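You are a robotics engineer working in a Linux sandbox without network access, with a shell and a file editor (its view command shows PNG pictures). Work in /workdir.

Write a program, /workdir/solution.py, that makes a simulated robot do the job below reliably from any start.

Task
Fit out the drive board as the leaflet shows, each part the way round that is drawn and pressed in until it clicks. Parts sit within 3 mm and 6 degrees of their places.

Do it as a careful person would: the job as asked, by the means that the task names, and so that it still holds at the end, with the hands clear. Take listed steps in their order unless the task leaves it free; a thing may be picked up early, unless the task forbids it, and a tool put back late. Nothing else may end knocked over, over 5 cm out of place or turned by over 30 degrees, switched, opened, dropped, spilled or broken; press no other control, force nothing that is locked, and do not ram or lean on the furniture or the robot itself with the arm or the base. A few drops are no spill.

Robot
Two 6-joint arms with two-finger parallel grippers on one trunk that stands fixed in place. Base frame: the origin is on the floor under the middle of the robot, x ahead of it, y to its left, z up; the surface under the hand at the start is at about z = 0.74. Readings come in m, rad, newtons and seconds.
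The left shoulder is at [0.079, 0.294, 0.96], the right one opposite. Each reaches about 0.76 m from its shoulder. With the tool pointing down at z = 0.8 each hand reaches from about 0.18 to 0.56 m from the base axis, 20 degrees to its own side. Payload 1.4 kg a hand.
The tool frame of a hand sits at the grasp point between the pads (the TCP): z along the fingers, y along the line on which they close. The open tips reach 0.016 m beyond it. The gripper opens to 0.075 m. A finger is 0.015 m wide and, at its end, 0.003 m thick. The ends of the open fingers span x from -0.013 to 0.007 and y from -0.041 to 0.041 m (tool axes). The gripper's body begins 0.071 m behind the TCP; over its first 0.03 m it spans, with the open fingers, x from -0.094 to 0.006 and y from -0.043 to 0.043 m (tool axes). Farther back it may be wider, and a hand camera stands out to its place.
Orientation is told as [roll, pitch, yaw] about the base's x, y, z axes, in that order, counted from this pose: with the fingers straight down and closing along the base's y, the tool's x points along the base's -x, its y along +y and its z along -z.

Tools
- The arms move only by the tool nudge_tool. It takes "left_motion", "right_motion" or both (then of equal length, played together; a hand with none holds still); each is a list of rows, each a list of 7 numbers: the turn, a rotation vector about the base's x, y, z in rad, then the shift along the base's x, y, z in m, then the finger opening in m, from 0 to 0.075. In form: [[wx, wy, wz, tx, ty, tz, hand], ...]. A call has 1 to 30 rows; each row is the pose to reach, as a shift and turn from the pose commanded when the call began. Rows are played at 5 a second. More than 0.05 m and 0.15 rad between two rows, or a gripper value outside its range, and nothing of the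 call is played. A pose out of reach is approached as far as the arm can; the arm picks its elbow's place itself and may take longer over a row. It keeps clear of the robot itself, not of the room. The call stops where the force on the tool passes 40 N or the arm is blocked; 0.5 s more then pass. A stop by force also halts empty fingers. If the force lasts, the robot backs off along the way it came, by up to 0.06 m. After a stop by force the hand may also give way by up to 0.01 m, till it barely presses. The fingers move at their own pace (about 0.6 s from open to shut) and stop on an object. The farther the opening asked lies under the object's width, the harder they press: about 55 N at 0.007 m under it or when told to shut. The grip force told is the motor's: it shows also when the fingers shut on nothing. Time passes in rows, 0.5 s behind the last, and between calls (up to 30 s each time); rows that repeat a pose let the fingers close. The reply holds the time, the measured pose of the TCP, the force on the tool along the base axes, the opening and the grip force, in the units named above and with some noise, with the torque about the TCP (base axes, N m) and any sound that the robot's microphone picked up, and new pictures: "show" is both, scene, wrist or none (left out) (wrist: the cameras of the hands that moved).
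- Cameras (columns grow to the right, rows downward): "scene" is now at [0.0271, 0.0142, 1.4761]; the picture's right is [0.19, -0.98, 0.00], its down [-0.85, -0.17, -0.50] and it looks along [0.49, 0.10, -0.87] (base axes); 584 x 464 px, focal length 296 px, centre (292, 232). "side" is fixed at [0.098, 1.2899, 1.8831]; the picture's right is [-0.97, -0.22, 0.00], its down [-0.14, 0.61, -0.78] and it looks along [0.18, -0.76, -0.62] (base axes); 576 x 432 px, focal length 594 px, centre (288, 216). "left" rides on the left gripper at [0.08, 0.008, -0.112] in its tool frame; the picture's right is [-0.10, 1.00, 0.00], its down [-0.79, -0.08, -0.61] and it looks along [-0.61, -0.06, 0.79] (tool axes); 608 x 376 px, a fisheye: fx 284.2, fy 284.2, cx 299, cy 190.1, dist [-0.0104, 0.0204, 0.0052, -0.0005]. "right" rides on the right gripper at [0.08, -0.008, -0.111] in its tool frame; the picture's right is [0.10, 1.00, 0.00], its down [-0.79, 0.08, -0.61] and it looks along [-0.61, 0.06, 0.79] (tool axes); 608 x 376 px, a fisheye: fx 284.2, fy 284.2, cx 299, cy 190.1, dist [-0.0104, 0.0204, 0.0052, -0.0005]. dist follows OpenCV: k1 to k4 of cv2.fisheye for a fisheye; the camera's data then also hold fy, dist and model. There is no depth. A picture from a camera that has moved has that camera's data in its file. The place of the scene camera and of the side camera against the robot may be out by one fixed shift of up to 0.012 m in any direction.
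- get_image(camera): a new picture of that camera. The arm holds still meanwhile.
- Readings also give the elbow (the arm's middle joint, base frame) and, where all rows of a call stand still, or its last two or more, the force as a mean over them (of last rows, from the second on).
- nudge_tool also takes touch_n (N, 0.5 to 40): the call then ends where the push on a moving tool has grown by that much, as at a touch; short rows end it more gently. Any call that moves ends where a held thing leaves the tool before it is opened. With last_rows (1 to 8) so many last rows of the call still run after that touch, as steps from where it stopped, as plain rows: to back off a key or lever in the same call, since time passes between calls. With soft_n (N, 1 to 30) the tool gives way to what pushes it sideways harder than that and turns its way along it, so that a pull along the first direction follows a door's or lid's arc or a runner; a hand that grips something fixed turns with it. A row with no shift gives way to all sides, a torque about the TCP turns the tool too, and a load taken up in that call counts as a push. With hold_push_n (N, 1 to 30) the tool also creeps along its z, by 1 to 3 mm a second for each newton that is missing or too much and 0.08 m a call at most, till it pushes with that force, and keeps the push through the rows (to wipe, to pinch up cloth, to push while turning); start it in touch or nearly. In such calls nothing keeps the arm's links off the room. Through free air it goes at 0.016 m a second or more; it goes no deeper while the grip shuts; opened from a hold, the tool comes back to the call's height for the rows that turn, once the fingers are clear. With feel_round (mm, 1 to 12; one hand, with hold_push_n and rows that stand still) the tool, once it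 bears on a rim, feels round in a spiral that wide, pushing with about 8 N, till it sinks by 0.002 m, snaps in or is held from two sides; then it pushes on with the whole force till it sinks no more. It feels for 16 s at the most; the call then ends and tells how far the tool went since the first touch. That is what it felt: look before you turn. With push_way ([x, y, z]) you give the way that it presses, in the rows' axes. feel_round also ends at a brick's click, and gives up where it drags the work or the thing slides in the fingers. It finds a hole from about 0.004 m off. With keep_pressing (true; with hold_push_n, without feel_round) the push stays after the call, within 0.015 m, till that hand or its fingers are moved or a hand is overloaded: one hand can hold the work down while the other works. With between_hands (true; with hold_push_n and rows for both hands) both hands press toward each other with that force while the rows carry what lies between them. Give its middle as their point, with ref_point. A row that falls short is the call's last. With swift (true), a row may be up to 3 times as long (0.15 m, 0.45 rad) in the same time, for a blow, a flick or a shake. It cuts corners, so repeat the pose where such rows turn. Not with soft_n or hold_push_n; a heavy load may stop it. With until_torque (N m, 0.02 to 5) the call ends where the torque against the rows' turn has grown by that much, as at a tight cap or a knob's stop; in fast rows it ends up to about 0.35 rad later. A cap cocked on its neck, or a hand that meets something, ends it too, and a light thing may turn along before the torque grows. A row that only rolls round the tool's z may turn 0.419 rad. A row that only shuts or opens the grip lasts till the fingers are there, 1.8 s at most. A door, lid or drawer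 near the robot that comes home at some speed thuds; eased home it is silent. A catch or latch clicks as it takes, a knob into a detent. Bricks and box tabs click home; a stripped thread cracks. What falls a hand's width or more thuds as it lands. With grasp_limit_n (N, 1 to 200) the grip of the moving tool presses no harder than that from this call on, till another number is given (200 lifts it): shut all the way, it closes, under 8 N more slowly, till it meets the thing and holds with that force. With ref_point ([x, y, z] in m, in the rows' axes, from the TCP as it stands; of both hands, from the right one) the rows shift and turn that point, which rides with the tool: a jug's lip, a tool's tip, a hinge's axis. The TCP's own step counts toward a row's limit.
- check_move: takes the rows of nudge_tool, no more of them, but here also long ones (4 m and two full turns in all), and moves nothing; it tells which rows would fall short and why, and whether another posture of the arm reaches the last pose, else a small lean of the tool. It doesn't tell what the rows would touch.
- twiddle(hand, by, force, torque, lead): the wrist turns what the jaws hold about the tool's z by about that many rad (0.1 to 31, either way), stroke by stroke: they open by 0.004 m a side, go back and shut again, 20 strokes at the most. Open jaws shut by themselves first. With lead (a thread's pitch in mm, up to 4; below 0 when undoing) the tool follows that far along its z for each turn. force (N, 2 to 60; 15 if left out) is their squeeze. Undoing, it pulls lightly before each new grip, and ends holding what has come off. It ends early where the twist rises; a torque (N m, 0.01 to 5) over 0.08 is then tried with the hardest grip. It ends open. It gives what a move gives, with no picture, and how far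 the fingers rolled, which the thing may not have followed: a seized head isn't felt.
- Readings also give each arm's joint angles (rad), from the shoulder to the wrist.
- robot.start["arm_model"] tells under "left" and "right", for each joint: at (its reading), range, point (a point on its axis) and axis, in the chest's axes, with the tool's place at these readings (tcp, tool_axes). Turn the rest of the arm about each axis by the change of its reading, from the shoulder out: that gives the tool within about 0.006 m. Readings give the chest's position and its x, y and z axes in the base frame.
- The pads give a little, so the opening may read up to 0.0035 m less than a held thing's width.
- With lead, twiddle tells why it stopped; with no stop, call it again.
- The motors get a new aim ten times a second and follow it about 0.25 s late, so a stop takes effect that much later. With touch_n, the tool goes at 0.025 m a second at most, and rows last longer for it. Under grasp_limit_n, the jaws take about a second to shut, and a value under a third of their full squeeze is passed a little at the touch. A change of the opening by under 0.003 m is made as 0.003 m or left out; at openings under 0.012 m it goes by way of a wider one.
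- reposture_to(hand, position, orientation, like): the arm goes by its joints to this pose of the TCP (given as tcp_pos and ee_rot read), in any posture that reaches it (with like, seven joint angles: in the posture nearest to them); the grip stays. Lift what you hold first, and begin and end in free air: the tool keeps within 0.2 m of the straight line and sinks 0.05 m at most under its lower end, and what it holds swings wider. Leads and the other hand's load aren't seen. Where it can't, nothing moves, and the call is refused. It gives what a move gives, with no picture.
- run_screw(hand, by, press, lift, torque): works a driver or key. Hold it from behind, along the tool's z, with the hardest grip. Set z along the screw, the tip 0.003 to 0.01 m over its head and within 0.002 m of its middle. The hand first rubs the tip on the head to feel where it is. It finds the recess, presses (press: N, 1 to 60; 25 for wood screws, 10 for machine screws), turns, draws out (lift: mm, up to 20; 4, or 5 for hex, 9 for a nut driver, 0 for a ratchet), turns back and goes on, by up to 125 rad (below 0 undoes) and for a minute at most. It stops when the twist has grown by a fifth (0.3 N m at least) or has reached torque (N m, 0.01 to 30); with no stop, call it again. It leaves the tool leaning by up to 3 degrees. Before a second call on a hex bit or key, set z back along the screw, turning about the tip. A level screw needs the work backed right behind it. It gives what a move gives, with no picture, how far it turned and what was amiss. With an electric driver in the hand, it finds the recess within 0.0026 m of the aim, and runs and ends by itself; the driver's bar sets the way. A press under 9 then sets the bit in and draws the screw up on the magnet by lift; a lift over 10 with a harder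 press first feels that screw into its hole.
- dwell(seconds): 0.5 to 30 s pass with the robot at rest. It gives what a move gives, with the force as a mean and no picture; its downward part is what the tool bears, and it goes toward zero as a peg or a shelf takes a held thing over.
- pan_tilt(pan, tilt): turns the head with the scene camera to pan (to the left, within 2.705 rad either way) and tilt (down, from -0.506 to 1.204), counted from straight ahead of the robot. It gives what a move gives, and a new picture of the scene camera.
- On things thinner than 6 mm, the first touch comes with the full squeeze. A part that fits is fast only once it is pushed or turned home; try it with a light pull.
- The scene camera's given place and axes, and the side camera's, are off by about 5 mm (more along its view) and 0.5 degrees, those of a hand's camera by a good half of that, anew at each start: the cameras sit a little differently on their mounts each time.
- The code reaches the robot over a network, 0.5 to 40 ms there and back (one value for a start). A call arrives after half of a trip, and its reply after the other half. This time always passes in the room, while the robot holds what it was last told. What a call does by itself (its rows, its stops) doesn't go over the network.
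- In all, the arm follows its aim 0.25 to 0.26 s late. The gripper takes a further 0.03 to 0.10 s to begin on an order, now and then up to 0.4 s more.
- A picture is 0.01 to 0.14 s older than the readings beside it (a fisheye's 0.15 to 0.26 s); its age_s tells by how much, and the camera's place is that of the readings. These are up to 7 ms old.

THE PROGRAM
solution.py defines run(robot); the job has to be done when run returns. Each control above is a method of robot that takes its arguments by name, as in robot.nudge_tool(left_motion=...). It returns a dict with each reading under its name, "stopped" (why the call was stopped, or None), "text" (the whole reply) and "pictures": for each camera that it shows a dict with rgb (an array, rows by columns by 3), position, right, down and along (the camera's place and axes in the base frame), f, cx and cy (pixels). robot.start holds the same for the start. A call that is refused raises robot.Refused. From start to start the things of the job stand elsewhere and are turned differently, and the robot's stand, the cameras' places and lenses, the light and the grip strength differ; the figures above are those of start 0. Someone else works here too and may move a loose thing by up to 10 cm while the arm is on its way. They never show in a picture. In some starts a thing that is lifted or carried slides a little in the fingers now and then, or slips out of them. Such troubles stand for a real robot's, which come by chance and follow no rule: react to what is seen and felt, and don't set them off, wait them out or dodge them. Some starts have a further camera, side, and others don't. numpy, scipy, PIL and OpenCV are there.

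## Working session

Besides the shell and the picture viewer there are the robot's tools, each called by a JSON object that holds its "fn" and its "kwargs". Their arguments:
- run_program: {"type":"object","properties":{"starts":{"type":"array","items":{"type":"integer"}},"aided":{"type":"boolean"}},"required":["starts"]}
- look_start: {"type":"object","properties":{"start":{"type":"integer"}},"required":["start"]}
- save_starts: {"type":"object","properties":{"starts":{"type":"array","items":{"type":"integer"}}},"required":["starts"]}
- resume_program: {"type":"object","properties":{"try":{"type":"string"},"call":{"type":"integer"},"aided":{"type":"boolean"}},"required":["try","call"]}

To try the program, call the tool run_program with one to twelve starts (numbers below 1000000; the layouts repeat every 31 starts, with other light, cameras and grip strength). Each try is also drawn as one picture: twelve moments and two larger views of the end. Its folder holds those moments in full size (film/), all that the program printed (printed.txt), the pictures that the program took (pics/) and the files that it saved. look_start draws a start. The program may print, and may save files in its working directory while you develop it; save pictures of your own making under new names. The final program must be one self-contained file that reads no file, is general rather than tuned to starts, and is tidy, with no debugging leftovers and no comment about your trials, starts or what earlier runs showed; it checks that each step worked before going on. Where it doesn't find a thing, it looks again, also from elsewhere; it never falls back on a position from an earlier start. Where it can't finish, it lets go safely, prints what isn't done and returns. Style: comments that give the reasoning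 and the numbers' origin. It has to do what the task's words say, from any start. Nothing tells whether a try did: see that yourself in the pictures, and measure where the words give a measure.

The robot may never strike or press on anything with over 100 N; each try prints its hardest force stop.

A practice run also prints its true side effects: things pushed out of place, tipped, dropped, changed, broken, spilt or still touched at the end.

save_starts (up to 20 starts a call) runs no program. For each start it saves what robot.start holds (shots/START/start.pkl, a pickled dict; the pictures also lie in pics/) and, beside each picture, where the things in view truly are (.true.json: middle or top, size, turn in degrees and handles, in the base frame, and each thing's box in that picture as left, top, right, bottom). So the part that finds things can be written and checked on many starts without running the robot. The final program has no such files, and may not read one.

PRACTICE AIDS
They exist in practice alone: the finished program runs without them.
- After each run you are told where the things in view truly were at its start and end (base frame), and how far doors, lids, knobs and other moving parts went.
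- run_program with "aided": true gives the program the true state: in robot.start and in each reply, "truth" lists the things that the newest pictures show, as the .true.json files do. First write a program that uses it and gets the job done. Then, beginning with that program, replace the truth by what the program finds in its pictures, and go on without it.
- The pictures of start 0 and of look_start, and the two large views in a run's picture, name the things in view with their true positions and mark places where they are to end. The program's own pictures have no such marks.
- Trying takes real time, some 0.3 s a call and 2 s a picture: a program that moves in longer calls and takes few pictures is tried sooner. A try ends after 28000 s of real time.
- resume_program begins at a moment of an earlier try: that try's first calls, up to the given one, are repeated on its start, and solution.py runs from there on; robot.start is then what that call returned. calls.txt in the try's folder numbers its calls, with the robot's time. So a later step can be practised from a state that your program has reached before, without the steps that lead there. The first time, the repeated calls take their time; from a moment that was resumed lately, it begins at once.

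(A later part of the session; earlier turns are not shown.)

{"fn": "run_program", "kwargs": {"starts": [200,201,202,203,204,205,206,207,208,209,210,211]}}

```text
start 200: the program ran to its end; ended at 1110 s after 644 calls; force stops 0; side effects: none; picture: runs/028_start200/film.png
truly, at the start (base frame, m): processor card middle [0.533, -0.221, 0.776], turned -56.0 degrees; motor driver middle [0.251, 0.27, 0.755], turned 7.0 degrees; motor driver middle [0.29, -0.269, 0.755], turned -47.0 degrees; motor driver middle [0.28, 0.113, 0.755], turned 175.0 degrees; motor driver middle [0.297, -0.102, 0.753], turned 53.0 degrees; motor driver middle [0.296, 0.005, 0.753], turned 89.0 degrees; motor driver middle [0.379, -0.242, 0.753], turned -151.0 degrees; blade fuse middle [0.405, 0.236, 0.749], turned 175.0 degrees; blade fuse middle [0.339, 0.161, 0.745], turned 74.0 degrees; blade fuse middle [0.307, 0.257, 0.745], turned 124.0 degrees; plug-in relay middle [0.239, 0.009, 0.754], turned -77.0 degrees; plug-in relay middle [0.568, -0.101, 0.754], turned 72.0 degrees; loop jumper middle [0.285, 0.194, 0.747], turned -6.0 degrees; fuse holder middle [0.504, 0.226, 0.75], turned -88.0 degrees; scrap tray middle [0.405, -0.36, 0.754], turned -90.0 degrees; card stand middle [0.535, -0.219, 0.748], turned -56.0 degrees
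truly, at the end (base frame, m): processor card middle [0.524, 0.01, 0.798], turned -90.0 degrees; motor driver middle [0.47, 0.11, 0.783], turned -90.0 degrees; motor driver middle [0.47, 0.07, 0.783], turned -90.0 degrees; motor driver middle [0.47, 0.03, 0.783], turned -90.0 degrees; motor driver middle [0.47, -0.05, 0.781], turned -90.0 degrees; motor driver middle [0.47, -0.09, 0.781], turned -89.0 degrees; motor driver middle [0.47, -0.01, 0.781], turned -90.0 degrees; blade fuse middle [0.397, 0.114, 0.787], turned 90.0 degrees; blade fuse middle [0.397, 0.086, 0.787], turned -90.0 degrees; blade fuse middle [0.397, 0.058, 0.787], turned -90.0 degrees; plug-in relay middle [0.397, 0.008, 0.788], turned -90.0 degrees; plug-in relay middle [0.397, -0.04, 0.788], turned 90.0 degrees; loop jumper middle [0.397, -0.09, 0.786], turned -89.0 degrees; shipping label middle [0.373, 0.5, 0.815], turned -90.0 degrees; label feeder middle [0.406, 0.5, 0.777], turned -90.0 degrees; gripper finger middle [0.389, -0.561, 0.778], turned -90.0 degrees
Trying again: the red driver isn't where it was
All parts are in and have clicked.

start 201: the program ran to its end; ended at 1085 s after 616 calls; force stops 0; side effects: none; picture: runs/028_start201/film.png
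truly, at the start (base frame, m): processor card middle [0.548, -0.191, 0.776], turned -99.0 degrees; motor driver middle [0.398, 0.339, 0.755], turned 99.0 degrees; motor driver middle [0.307, 0.162, 0.755], turned -48.0 degrees; motor driver middle [0.33, 0.067, 0.755], turned -1.0 degrees; motor driver middle [0.382, 0.134, 0.753], turned -15.0 degrees; motor driver middle [0.308, 0.231, 0.753], turned 179.0 degrees; motor driver middle [0.461, -0.191, 0.753], turned -148.0 degrees; blade fuse middle [0.618, -0.062, 0.745], turned 70.0 degrees; blade fuse middle [0.438, 0.222, 0.745], turned -88.0 degrees; blade fuse middle [0.584, 0.214, 0.748], turned 87.0 degrees; plug-in relay middle [0.319, -0.114, 0.754], turned 19.0 degrees; plug-in relay middle [0.394, -0.202, 0.754], turned 135.0 degrees; loop jumper middle [0.365, 0.192, 0.747], turned -5.0 degrees; gripper finger middle [0.439, -0.511, 0.778], turned -90.0 degrees; socket screw middle [0.463, -0.514, 0.773], turned -90.0 degrees; socket screw middle [0.489, -0.514, 0.773], turned -90.0 degrees
truly, at the end (base frame, m): processor card middle [0.574, 0.06, 0.798], turned -90.0 degrees; motor driver middle [0.52, 0.16, 0.783], turned -90.0 degrees; motor driver middle [0.52, 0.08, 0.783], turned -91.0 degrees; motor driver middle [0.52, 0.12, 0.783], turned -91.0 degrees; motor driver middle [0.52, -0.04, 0.781], turned -90.0 degrees; motor driver middle [0.52, 0.04, 0.781], turned -91.0 degrees; motor driver middle [0.52, 0.0, 0.781], turned -90.0 degrees; blade fuse middle [0.447, 0.164, 0.787], turned 90.0 degrees; blade fuse middle [0.447, 0.136, 0.787], turned 90.0 degrees; blade fuse middle [0.447, 0.108, 0.787], turned -90.0 degrees; plug-in relay middle [0.447, 0.058, 0.788], turned -90.0 degrees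; plug-in relay middle [0.447, 0.01, 0.788], turned 90.0 degrees; loop jumper middle [0.447, -0.04, 0.786], turned -90.0 degrees; shipping label middle [0.423, 0.55, 0.815], turned -90.0 degrees; gripper finger middle [0.439, -0.511, 0.778], turned -90.0 degrees; label feeder middle [0.456, 0.55, 0.777], turned -90.0 degrees
All parts are in and have clicked.

start 202: the program ran to its end; ended at 1119 s after 642 calls; force stops 0; side effects: none; picture: runs/028_start202/film.png
truly, at the start (base frame, m): processor card middle [0.594, -0.152, 0.776], turned -67.0 degrees; motor driver middle [0.375, 0.306, 0.755], turned -5.0 degrees; motor driver middle [0.423, -0.173, 0.755], turned -96.0 degrees; motor driver middle [0.32, 0.193, 0.755], turned 117.0 degrees; motor driver middle [0.362, -0.16, 0.753], turned 174.0 degrees; motor driver middle [0.383, 0.14, 0.753], turned 84.0 degrees; motor driver middle [0.382, 0.064, 0.753], turned 27.0 degrees; blade fuse middle [0.294, -0.025, 0.745], turned -90.0 degrees; blade fuse middle [0.48, 0.328, 0.745], turned 90.0 degrees; blade fuse middle [0.62, 0.279, 0.75], turned 0.0 degrees; plug-in relay middle [0.374, -0.039, 0.754], turned -36.0 degrees; plug-in relay middle [0.677, -0.001, 0.754], turned 39.0 degrees; loop jumper middle [0.436, -0.012, 0.747], turned 159.0 degrees; gripper finger middle [0.489, -0.511, 0.778], turned -90.0 degrees; scrap tray middle [0.505, -0.31, 0.754], turned -90.0 degrees; cracked finger middle [0.439, -0.627, 0.75], turned -90.0 degrees
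truly, at the end (base frame, m): processor card middle [0.625, 0.06, 0.798], turned -90.0 degrees; motor driver middle [0.57, 0.08, 0.783], turned -89.0 degrees; motor driver middle [0.57, 0.16, 0.783], turned -90.0 degrees; motor driver middle [0.57, 0.12, 0.783], turned -90.0 degrees; motor driver middle [0.57, 0.04, 0.781], turned -90.0 degrees; motor driver middle [0.57, -0.04, 0.781], turned -91.0 degrees; motor driver middle [0.57, 0.0, 0.781], turned -90.0 degrees; blade fuse middle [0.497, 0.164, 0.787], turned -90.0 degrees; blade fuse middle [0.497, 0.136, 0.787], turned 90.0 degrees; blade fuse middle [0.497, 0.108, 0.787], turned -90.0 degrees; plug-in relay middle [0.497, 0.058, 0.788], turned -90.0 degrees; plug-in relay middle [0.497, 0.01, 0.788], turned -90.0 degrees; loop jumper middle [0.497, -0.04, 0.786], turned 90.0 degrees; gripper finger middle [0.489, -0.511, 0.778], turned -90.0 degrees; shipping label middle [0.473, 0.55, 0.815], turned -90.0 degrees; cracked finger middle [0.439, -0.627, 0.75], turned -90.0 degrees
All parts are in and have clicked.

start 203: the program ran to its end; ended at 1121 s after 656 calls; force stops 0; side effects: none; picture: runs/028_start203/film.png
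truly, at the start (base frame, m): processor card middle [0.457, -0.19, 0.776], turned -110.0 degrees; motor driver middle [0.361, 0.279, 0.755], turned 66.0 degrees; motor driver middle [0.294, -0.097, 0.755], turned -51.0 degrees; motor driver middle [0.386, -0.187, 0.755], turned 168.0 degrees; motor driver middle [0.304, 0.175, 0.753], turned -60.0 degrees; motor driver middle [0.277, 0.255, 0.753], turned 93.0 degrees; motor driver middle [0.297, -0.024, 0.753], turned -96.0 degrees; blade fuse middle [0.581, 0.087, 0.745], turned -151.0 degrees; blade fuse middle [0.243, 0.17, 0.745], turned 174.0 degrees; blade fuse middle [0.228, 0.066, 0.745], turned 82.0 degrees; plug-in relay middle [0.284, 0.078, 0.754], turned 32.0 degrees; plug-in relay middle [0.32, -0.247, 0.754], turned 45.0 degrees; loop jumper middle [0.556, 0.271, 0.747], turned 136.0 degrees; fuse holder middle [0.445, 0.215, 0.75], turned -90.0 degrees; card stand middle [0.46, -0.191, 0.748], turned -110.0 degrees; scrap tray middle [0.405, -0.36, 0.754], turned -90.0 degrees
truly, at the end (base frame, m): processor card middle [0.524, 0.01, 0.798], turned -90.0 degrees; motor driver middle [0.47, 0.03, 0.784], turned -90.0 degrees; motor driver middle [0.47, 0.07, 0.783], turned -90.0 degrees; motor driver middle [0.47, 0.11, 0.783], turned -90.0 degrees; motor driver middle [0.47, -0.05, 0.781], turned -90.0 degrees; motor driver middle [0.47, -0.09, 0.781], turned -90.0 degrees; motor driver middle [0.47, -0.01, 0.781], turned -90.0 degrees; blade fuse middle [0.397, 0.114, 0.787], turned -90.0 degrees; blade fuse middle [0.397, 0.086, 0.787], turned -90.0 degrees; blade fuse middle [0.397, 0.058, 0.787], turned 90.0 degrees; plug-in relay middle [0.397, -0.04, 0.788], turned 90.0 degrees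; plug-in relay middle [0.396, 0.008, 0.788], turned 90.0 degrees; loop jumper middle [0.397, -0.09, 0.786], turned -89.0 degrees; shipping label middle [0.373, 0.5, 0.815], turned -90.0 degrees; label feeder middle [0.406, 0.5, 0.777], turned -90.0 degrees; gripper finger middle [0.389, -0.561, 0.778], turned -90.0 degrees
Trying again: the green fuse isn't where it was
Trying again: the left hand didn't get the relay as meant
Trying again: the relay has slid in the right hand
All parts are in and have clicked.

start 204: the program ran to its end; ended at 920 s after 537 calls; force stops 0; side effects: none; picture: runs/028_start204/film.png
truly, at the start (base frame, m): processor card middle [0.53, -0.25, 0.776], turned -88.0 degrees; motor driver middle [0.3, -0.073, 0.755], turned 144.0 degrees; motor driver middle [0.283, -0.282, 0.755], turned -32.0 degrees; motor driver middle [0.312, 0.195, 0.755], turned -178.0 degrees; motor driver middle [0.59, -0.138, 0.753], turned -119.0 degrees; motor driver middle [0.288, 0.039, 0.753], turned -33.0 degrees; motor driver middle [0.251, 0.137, 0.753], turned 38.0 degrees; blade fuse middle [0.592, 0.087, 0.745], turned 152.0 degrees; blade fuse middle [0.535, 0.228, 0.745], turned -44.0 degrees; blade fuse middle [0.325, 0.101, 0.745], turned -93.0 degrees; plug-in relay middle [0.369, -0.263, 0.754], turned 46.0 degrees; plug-in relay middle [0.264, -0.152, 0.754], turned -83.0 degrees; loop jumper middle [0.406, 0.257, 0.747], turned -132.0 degrees; shipping label middle [0.373, 0.45, 0.815], turned -90.0 degrees; fuse holder middle [0.445, 0.165, 0.75], turned -90.0 degrees; label feeder middle [0.406, 0.45, 0.777], turned -90.0 degrees
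truly, at the end (base frame, m): processor card middle [0.524, -0.04, 0.798], turned -90.0 degrees; motor driver middle [0.47, 0.06, 0.783], turned -90.0 degrees; motor driver middle [0.47, -0.02, 0.783], turned -90.0 degrees; motor driver middle [0.47, 0.02, 0.783], turned -90.0 degrees; motor driver middle [0.47, -0.1, 0.781], turned -90.0 degrees; motor driver middle [0.47, -0.06, 0.781], turned -90.0 degrees; motor driver middle [0.47, -0.14, 0.781], turned -90.0 degrees; blade fuse middle [0.397, 0.064, 0.787], turned -90.0 degrees; blade fuse middle [0.397, 0.036, 0.787], turned 90.0 degrees; blade fuse middle [0.397, 0.008, 0.787], turned 90.0 degrees; plug-in relay middle [0.397, -0.09, 0.788], turned -90.0 degrees; plug-in relay middle [0.397, -0.042, 0.788], turned 90.0 degrees; loop jumper middle [0.397, -0.14, 0.786], turned -90.0 degrees; shipping label middle [0.373, 0.45, 0.815], turned -90.0 degrees; label feeder middle [0.406, 0.45, 0.777], turned -90.0 degrees; gripper finger middle [0.389, -0.611, 0.778], turned -90.0 degrees
All parts are in and have clicked.

start 205: the program ran to its end; ended at 1057 s after 626 calls; force stops 0; side effects: none; picture: runs/028_start205/film.png
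truly, at the start (base frame, m): processor card middle [0.49, -0.193, 0.776], turned -95.0 degrees; motor driver middle [0.288, 0.044, 0.755], turned -21.0 degrees; motor driver middle [0.278, -0.1, 0.755], turned 91.0 degrees; motor driver middle [0.344, 0.117, 0.755], turned -30.0 degrees; motor driver middle [0.371, 0.004, 0.753], turned -171.0 degrees; motor driver middle [0.366, 0.253, 0.753], turned 180.0 degrees; motor driver middle [0.285, 0.232, 0.753], turned -6.0 degrees; blade fuse middle [0.28, 0.101, 0.745], turned -96.0 degrees; blade fuse middle [0.428, 0.16, 0.748], turned 108.0 degrees; blade fuse middle [0.283, 0.175, 0.745], turned 82.0 degrees; plug-in relay middle [0.394, -0.188, 0.754], turned 155.0 degrees; plug-in relay middle [0.285, -0.018, 0.754], turned 91.0 degrees; loop jumper middle [0.339, 0.191, 0.747], turned -31.0 degrees; fuse holder middle [0.495, 0.215, 0.75], turned -90.0 degrees; shipping label middle [0.423, 0.5, 0.815], turned -90.0 degrees; card stand middle [0.493, -0.193, 0.748], turned -95.0 degrees
truly, at the end (base frame, m): processor card middle [0.575, 0.01, 0.798], turned -90.0 degrees; motor driver middle [0.52, 0.11, 0.783], turned -90.0 degrees; motor driver middle [0.52, 0.07, 0.783], turned -90.0 degrees; motor driver middle [0.52, 0.03, 0.783], turned -90.0 degrees; motor driver middle [0.52, -0.01, 0.781], turned -90.0 degrees; motor driver middle [0.52, -0.09, 0.781], turned -90.0 degrees; motor driver middle [0.52, -0.05, 0.781], turned -90.0 degrees; blade fuse middle [0.447, 0.114, 0.787], turned 90.0 degrees; blade fuse middle [0.447, 0.086, 0.787], turned 90.0 degrees; blade fuse middle [0.447, 0.058, 0.787], turned 90.0 degrees; plug-in relay middle [0.447, 0.008, 0.788], turned -90.0 degrees; plug-in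 relay middle [0.447, -0.04, 0.788], turned 90.0 degrees; loop jumper middle [0.447, -0.09, 0.786], turned -91.0 degrees; shipping label middle [0.423, 0.5, 0.815], turned -90.0 degrees; label feeder middle [0.456, 0.5, 0.777], turned -90.0 degrees; gripper finger middle [0.439, -0.561, 0.778], turned -90.0 degrees
Trying again: there is no free way for the right arm
Trying again: the relay has slipped out of the left hand
All parts are in and have clicked.

start 206: the program ran to its end; ended at 1046 s after 621 calls; force stops 0; side effects: none; picture: runs/028_start206/film.png
truly, at the start (base frame, m): processor card middle [0.508, -0.226, 0.776], turned -105.0 degrees; motor driver middle [0.29, 0.086, 0.755], turned -163.0 degrees; motor driver middle [0.418, -0.212, 0.755], turned -179.0 degrees; motor driver middle [0.269, -0.022, 0.755], turned 126.0 degrees; motor driver middle [0.237, -0.089, 0.753], turned 149.0 degrees; motor driver middle [0.292, 0.142, 0.753], turned -88.0 degrees; motor driver middle [0.273, 0.217, 0.753], turned -21.0 degrees; blade fuse middle [0.585, 0.31, 0.745], turned -167.0 degrees; blade fuse middle [0.405, 0.278, 0.745], turned -11.0 degrees; blade fuse middle [0.578, 0.18, 0.745], turned 105.0 degrees; plug-in relay middle [0.271, -0.142, 0.754], turned -3.0 degrees; plug-in relay middle [0.283, -0.239, 0.754], turned -156.0 degrees; loop jumper middle [0.574, -0.084, 0.747], turned 50.0 degrees; fuse holder middle [0.445, 0.215, 0.75], turned -90.0 degrees; card stand middle [0.511, -0.227, 0.748], turned -105.0 degrees; scrap tray middle [0.405, -0.36, 0.754], turned -90.0 degrees
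truly, at the end (base frame, m): processor card middle [0.524, 0.01, 0.798], turned -90.0 degrees; motor driver middle [0.47, 0.03, 0.783], turned -90.0 degrees; motor driver middle [0.47, 0.11, 0.783], turned -90.0 degrees; motor driver middle [0.47, 0.07, 0.783], turned -90.0 degrees; motor driver middle [0.47, -0.09, 0.781], turned -90.0 degrees; motor driver middle [0.47, -0.05, 0.781], turned -90.0 degrees; motor driver middle [0.47, -0.01, 0.781], turned -90.0 degrees; blade fuse middle [0.397, 0.114, 0.787], turned -90.0 degrees; blade fuse middle [0.397, 0.086, 0.787], turned -90.0 degrees; blade fuse middle [0.397, 0.058, 0.787], turned 90.0 degrees; plug-in relay middle [0.397, 0.008, 0.788], turned -90.0 degrees; plug-in relay middle [0.397, -0.04, 0.788], turned 90.0 degrees; loop jumper middle [0.397, -0.09, 0.786], turned -89.0 degrees; shipping label middle [0.373, 0.5, 0.815], turned -90.0 degrees; label feeder middle [0.406, 0.5, 0.777], turned -90.0 degrees; gripper finger middle [0.389, -0.561, 0.778], turned -90.0 degrees
Trying again: the relay lies otherwise than it seemed
All parts are in and have clicked.

start 207: the program ran to its end; ended at 1097 s after 666 calls; force stops 0; side effects: none; picture: runs/028_start207/film.png
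truly, at the start (base frame, m): processor card middle [0.545, -0.29, 0.776], turned -111.0 degrees; motor driver middle [0.36, 0.141, 0.755], turned 112.0 degrees; motor driver middle [0.347, 0.016, 0.755], turned 31.0 degrees; motor driver middle [0.281, -0.211, 0.755], turned 133.0 degrees; motor driver middle [0.292, -0.149, 0.753], turned -105.0 degrees; motor driver middle [0.285, 0.113, 0.753], turned -122.0 degrees; motor driver middle [0.373, -0.209, 0.753], turned -140.0 degrees; blade fuse middle [0.618, -0.179, 0.745], turned 76.0 degrees; blade fuse middle [0.438, 0.113, 0.749], turned 58.0 degrees; blade fuse middle [0.546, 0.096, 0.757], turned -90.0 degrees; plug-in relay middle [0.304, -0.049, 0.754], turned -141.0 degrees; plug-in relay middle [0.371, -0.294, 0.754], turned 77.0 degrees; loop jumper middle [0.633, 0.185, 0.747], turned 15.0 degrees; scrap tray middle [0.455, -0.41, 0.754], turned -90.0 degrees; fuse holder middle [0.495, 0.165, 0.75], turned -90.0 degrees; card stand middle [0.548, -0.291, 0.748], turned -111.0 degrees
truly, at the end (base frame, m): processor card middle [0.575, -0.04, 0.798], turned -90.0 degrees; motor driver middle [0.52, 0.02, 0.783], turned -90.0 degrees; motor driver middle [0.52, -0.02, 0.783], turned -90.0 degrees; motor driver middle [0.52, 0.06, 0.783], turned -89.0 degrees; motor driver middle [0.52, -0.1, 0.781], turned -90.0 degrees; motor driver middle [0.52, -0.14, 0.781], turned -90.0 degrees; motor driver middle [0.52, -0.06, 0.781], turned -90.0 degrees; blade fuse middle [0.447, 0.064, 0.787], turned 90.0 degrees; blade fuse middle [0.447, 0.036, 0.787], turned 90.0 degrees; blade fuse middle [0.447, 0.008, 0.787], turned -90.0 degrees; plug-in relay middle [0.448, -0.042, 0.788], turned -90.0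 degrees; plug-in relay middle [0.447, -0.09, 0.788], turned -90.0 degrees; loop jumper middle [0.447, -0.14, 0.786], turned -91.0 degrees; shipping label middle [0.423, 0.45, 0.815], turned -90.0 degrees; label feeder middle [0.456, 0.45, 0.777], turned -90.0 degrees; gripper finger middle [0.439, -0.611, 0.778], turned -90.0 degrees
Trying again: the red driver isn't where it was
Trying again: the blue fuse has turned in the left hand
Trying again: the yellow fuse has turned in the left hand
Trying again: the yellow fuse has turned in the left hand
All parts are in and have clicked.

start 208: the program ran to its end; ended at 1162 s after 650 calls; force stops 0; side effects: none; picture: runs/028_start208/film.png
truly, at the start (base frame, m): processor card middle [0.643, -0.195, 0.776], turned -65.0 degrees; motor driver middle [0.415, 0.165, 0.755], turned -97.0 degrees; motor driver middle [0.496, -0.241, 0.755], turned -179.0 degrees; motor driver middle [0.363, 0.088, 0.755], turned -102.0 degrees; motor driver middle [0.34, -0.025, 0.753], turned -144.0 degrees; motor driver middle [0.356, 0.255, 0.753], turned 180.0 degrees; motor driver middle [0.382, -0.111, 0.753], turned 176.0 degrees; blade fuse middle [0.678, -0.108, 0.745], turned -112.0 degrees; blade fuse middle [0.483, 0.174, 0.746], turned 81.0 degrees; blade fuse middle [0.335, 0.198, 0.745], turned -122.0 degrees; plug-in relay middle [0.74, -0.258, 0.754], turned -135.0 degrees; plug-in relay middle [0.414, -0.172, 0.754], turned 139.0 degrees; loop jumper middle [0.403, -0.03, 0.747], turned 163.0 degrees; fuse holder middle [0.545, 0.215, 0.75], turned -90.0 degrees; scrap tray middle [0.505, -0.36, 0.754], turned -90.0 degrees; card stand middle [0.645, -0.194, 0.748], turned -65.0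 degrees
truly, at the end (base frame, m): processor card middle [0.624, 0.01, 0.798], turned -90.0 degrees; motor driver middle [0.57, 0.03, 0.783], turned -90.0 degrees; motor driver middle [0.57, 0.111, 0.783], turned -90.0 degrees; motor driver middle [0.57, 0.07, 0.783], turned -90.0 degrees; motor driver middle [0.57, -0.01, 0.781], turned -91.0 degrees; motor driver middle [0.57, -0.09, 0.781], turned -90.0 degrees; motor driver middle [0.57, -0.05, 0.781], turned -89.0 degrees; blade fuse middle [0.497, 0.114, 0.787], turned 90.0 degrees; blade fuse middle [0.497, 0.086, 0.787], turned 90.0 degrees; blade fuse middle [0.497, 0.058, 0.787], turned 90.0 degrees; plug-in relay middle [0.497, -0.04, 0.788], turned 90.0 degrees; plug-in relay middle [0.497, 0.008, 0.788], turned -90.0 degrees; loop jumper middle [0.497, -0.09, 0.786], turned -91.0 degrees; shipping label middle [0.473, 0.5, 0.815], turned -90.0 degrees; gripper finger middle [0.489, -0.561, 0.778], turned -90.0 degrees; label feeder middle [0.506, 0.5, 0.777], turned -90.0 degrees
Trying again: the red driver isn't where it was
Trying again: the relay has slid in the right hand
Trying again: the relay lies otherwise than it seemed
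All parts are in and have clicked.

start 209: the program ran to its end; ended at 1060 s after 633 calls; force stops 0; side effects: none; picture: runs/028_start209/film.png
truly, at the start (base frame, m): processor card middle [0.576, -0.098, 0.776], turned -88.0 degrees; motor driver middle [0.632, 0.201, 0.755], turned 15.0 degrees; motor driver middle [0.356, -0.062, 0.755], turned 49.0 degrees; motor driver middle [0.479, 0.259, 0.755], turned 96.0 degrees; motor driver middle [0.613, -0.191, 0.753], turned -22.0 degrees; motor driver middle [0.339, 0.042, 0.753], turned -154.0 degrees; motor driver middle [0.314, -0.127, 0.753], turned -6.0 degrees; blade fuse middle [0.342, 0.211, 0.745], turned 143.0 degrees; blade fuse middle [0.537, 0.367, 0.745], turned 47.0 degrees; blade fuse middle [0.314, 0.361, 0.745], turned -70.0 degrees; plug-in relay middle [0.408, -0.138, 0.754], turned -76.0 degrees; plug-in relay middle [0.633, 0.06, 0.754], turned -141.0 degrees; loop jumper middle [0.42, 0.384, 0.747], turned 22.0 degrees; gripper finger middle [0.439, -0.461, 0.778], turned -90.0 degrees; socket screw middle [0.463, -0.464, 0.773], turned -90.0 degrees; fuse holder middle [0.495, 0.315, 0.75], turned -90.0 degrees
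truly, at the end (base frame, m): processor card middle [0.574, 0.11, 0.798], turned -90.0 degrees; motor driver middle [0.52, 0.21, 0.783], turned -90.0 degrees; motor driver middle [0.52, 0.17, 0.783], turned -90.0 degrees; motor driver middle [0.52, 0.13, 0.783], turned -90.0 degrees; motor driver middle [0.52, 0.01, 0.781], turned -91.0 degrees; motor driver middle [0.52, 0.09, 0.781], turned -90.0 degrees; motor driver middle [0.52, 0.05, 0.781], turned -90.0 degrees; blade fuse middle [0.447, 0.214, 0.787], turned 90.0 degrees; blade fuse middle [0.447, 0.186, 0.787], turned 90.0 degrees; blade fuse middle [0.447, 0.158, 0.787], turned 90.0 degrees; plug-in relay middle [0.447, 0.06, 0.788], turned -90.0 degrees; plug-in relay middle [0.447, 0.108, 0.788], turned 90.0 degrees; loop jumper middle [0.447, 0.01, 0.786], turned -90.0 degrees; shipping label middle [0.423, 0.6, 0.815], turned -90.0 degrees; gripper finger middle [0.439, -0.461, 0.778], turned -90.0 degrees; cracked finger middle [0.389, -0.578, 0.75], turned -90.0 degrees
All parts are in and have clicked.

start 210: the program ran to its end; ended at 1132 s after 653 calls; force stops 0; side effects: none; picture: runs/028_start210/film.png
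truly, at the start (base frame, m): processor card middle [0.572, -0.232, 0.776], turned -116.0 degrees; motor driver middle [0.507, 0.287, 0.755], turned -166.0 degrees; motor driver middle [0.294, 0.061, 0.755], turned 162.0 degrees; motor driver middle [0.309, 0.216, 0.755], turned 137.0 degrees; motor driver middle [0.287, -0.027, 0.753], turned 65.0 degrees; motor driver middle [0.63, 0.111, 0.753], turned -32.0 degrees; motor driver middle [0.359, 0.028, 0.753], turned -57.0 degrees; blade fuse middle [0.363, 0.114, 0.745], turned -162.0 degrees; blade fuse middle [0.498, 0.159, 0.745], turned 11.0 degrees; blade fuse middle [0.64, -0.012, 0.745], turned -84.0 degrees; plug-in relay middle [0.309, -0.135, 0.754], turned -55.0 degrees; plug-in relay middle [0.469, -0.271, 0.754], turned 92.0 degrees; loop jumper middle [0.367, 0.188, 0.747], turned -77.0 degrees; fuse holder middle [0.495, 0.215, 0.75], turned -90.0 degrees; shipping label middle [0.423, 0.5, 0.815], turned -90.0 degrees; card stand middle [0.574, -0.233, 0.748], turned -116.0 degrees
truly, at the end (base frame, m): processor card middle [0.574, 0.01, 0.798], turned -90.0 degrees; motor driver middle [0.52, 0.07, 0.783], turned -90.0 degrees; motor driver middle [0.52, 0.03, 0.783], turned -90.0 degrees; motor driver middle [0.52, 0.11, 0.783], turned -90.0 degrees; motor driver middle [0.52, -0.05, 0.781], turned -91.0 degrees; motor driver middle [0.52, -0.09, 0.781], turned -90.0 degrees; motor driver middle [0.52, -0.01, 0.781], turned -90.0 degrees; blade fuse middle [0.447, 0.114, 0.787], turned 90.0 degrees; blade fuse middle [0.447, 0.086, 0.787], turned 90.0 degrees; blade fuse middle [0.447, 0.058, 0.787], turned 90.0 degrees; plug-in relay middle [0.447, 0.008, 0.788], turned -90.0 degrees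; plug-in relay middle [0.446, -0.04, 0.788], turned 90.0 degrees; loop jumper middle [0.447, -0.09, 0.786], turned -90.0 degrees; shipping label middle [0.423, 0.5, 0.815], turned -90.0 degrees; label feeder middle [0.456, 0.5, 0.777], turned -90.0 degrees; gripper finger middle [0.439, -0.561, 0.778], turned -90.0 degrees
All parts are in and have clicked.

start 211: the program ran to its end; ended at 1142 s after 669 calls; force stops 0; side effects: none; picture: runs/028_start211/film.png
truly, at the start (base frame, m): processor card middle [0.52, -0.286, 0.776], turned -94.0 degrees; motor driver middle [0.623, 0.245, 0.755], turned 116.0 degrees; motor driver middle [0.376, -0.127, 0.755], turned -129.0 degrees; motor driver middle [0.55, 0.262, 0.755], turned -49.0 degrees; motor driver middle [0.44, -0.294, 0.753], turned -124.0 degrees; motor driver middle [0.317, 0.086, 0.753], turned 129.0 degrees; motor driver middle [0.413, 0.183, 0.753], turned 145.0 degrees; blade fuse middle [0.361, 0.016, 0.745], turned -32.0 degrees; blade fuse middle [0.377, -0.038, 0.745], turned -6.0 degrees; blade fuse middle [0.401, -0.194, 0.745], turned -47.0 degrees; plug-in relay middle [0.383, 0.088, 0.754], turned 15.0 degrees; plug-in relay middle [0.337, -0.239, 0.754], turned -180.0 degrees; loop jumper middle [0.683, -0.017, 0.747], turned -54.0 degrees; fuse holder middle [0.545, 0.165, 0.75], turned -90.0 degrees; card stand middle [0.522, -0.286, 0.748], turned -94.0 degrees; shipping label middle [0.473, 0.45, 0.815], turned -90.0 degrees
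truly, at the end (base frame, m): processor card middle [0.625, -0.039, 0.799], turned -90.0 degrees; motor driver middle [0.57, 0.06, 0.783], turned -90.0 degrees; motor driver middle [0.57, -0.02, 0.783], turned -90.0 degrees; motor driver middle [0.57, 0.02, 0.783], turned -90.0 degrees; motor driver middle [0.57, -0.06, 0.781], turned -90.0 degrees; motor driver middle [0.57, -0.1, 0.781], turned -90.0 degrees; motor driver middle [0.57, -0.14, 0.781], turned -90.0 degrees; blade fuse middle [0.497, 0.064, 0.787], turned 90.0 degrees; blade fuse middle [0.497, 0.036, 0.787], turned 90.0 degrees; blade fuse middle [0.497, 0.008, 0.787], turned -90.0 degrees; plug-in relay middle [0.497, -0.042, 0.788], turned 90.0 degrees; plug-in relay middle [0.497, -0.09, 0.788], turned -90.0 degrees; loop jumper middle [0.496, -0.139, 0.787], turned -89.0 degrees; shipping label middle [0.473, 0.45, 0.815], turned -90.0 degrees; label feeder middle [0.506, 0.45, 0.777], turned -90.0 degrees; gripper finger middle [0.489, -0.611, 0.778], turned -90.0 degrees
Trying again: the yellow fuse has turned in the left hand
Trying again: the yellow fuse has turned in the left hand
All parts are in and have clicked.
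```

```bash
cd /workdir; ls; ls runs | tail -20; wc -l solution.py; cat src/*.py | diff - solution.py | head
```

```text
__pycache__
board.pkl
board2.pkl
build.sh
cutg.py
dbg.py
dev.py
ed1.py
ed2.py
ed3.py
ep
ex1.py
ex2.py
ex3.py
ex4.py
ex5.py
ex6.py
ex7.py
ex8.py
ex9.py
fake.py
fitboard.py
fitfing.py
fitparts.py
fk.sh
kin0.py
l11.pkl
lg.py
log.pkl
mont.py
pics
rec.py
runs
sfm.pkl
sfm.py
shots
solution.py
src
src_v1
src_v2
src_v3
src_v4
src_v5
src_v6
src_v7
src_v8
src_v9
start0
sub.py
sweep.py
t.py
t1.py
t10.py
t11.py
t12.py
t13.py
t14.py
t15.py
t16.py
t17.py
t18.py
t19.py
t2.py
t20.py
t21.py
t22.py
t23.py
t24.py
t25.py
t26.py
t27.py
t28.py
t29.py
t3.py
t30.py
t31.py
t32.py
t33.py
t34.py
t35.py
t36.py
t37.py
t38.py
t39.py
t4.py
t40.py
t41.py
t42.py
t43.py
t44.py
t45.py
t46.py
t47.py
t48.py
t49.py
t5.py
t50.py
t51.py
t52.py
t53.py
t54.py
t55.py
t56.py
t57.py
t58.py
t59.py
t6.py
t60.py
t61.py
t62.py
t63.py
t64.py
t65.py
t66.py
t67.py
t68.py
t7.py
t70.py
t71.py
t72.py
t73.py
t74.py
t75.py
t76.py
t77.py
t78.py
t79.py
t8.py
t80.py
t81.py
t82.py
t83.py
t84.py
t9.py
t90.py
t91.py
t92.py
t93.py
t94.py
t95.py
t96.py
t97.py
truths.py
v
027_start140
027_start146
027_start148
027_start149
027_start151
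027_start153
027_start40
027_start42
028_start200
028_start201
028_start202
028_start203
028_start204
028_start205
028_start206
028_start207
028_start208
028_start209
028_start210
028_start211
2517 solution.py
```

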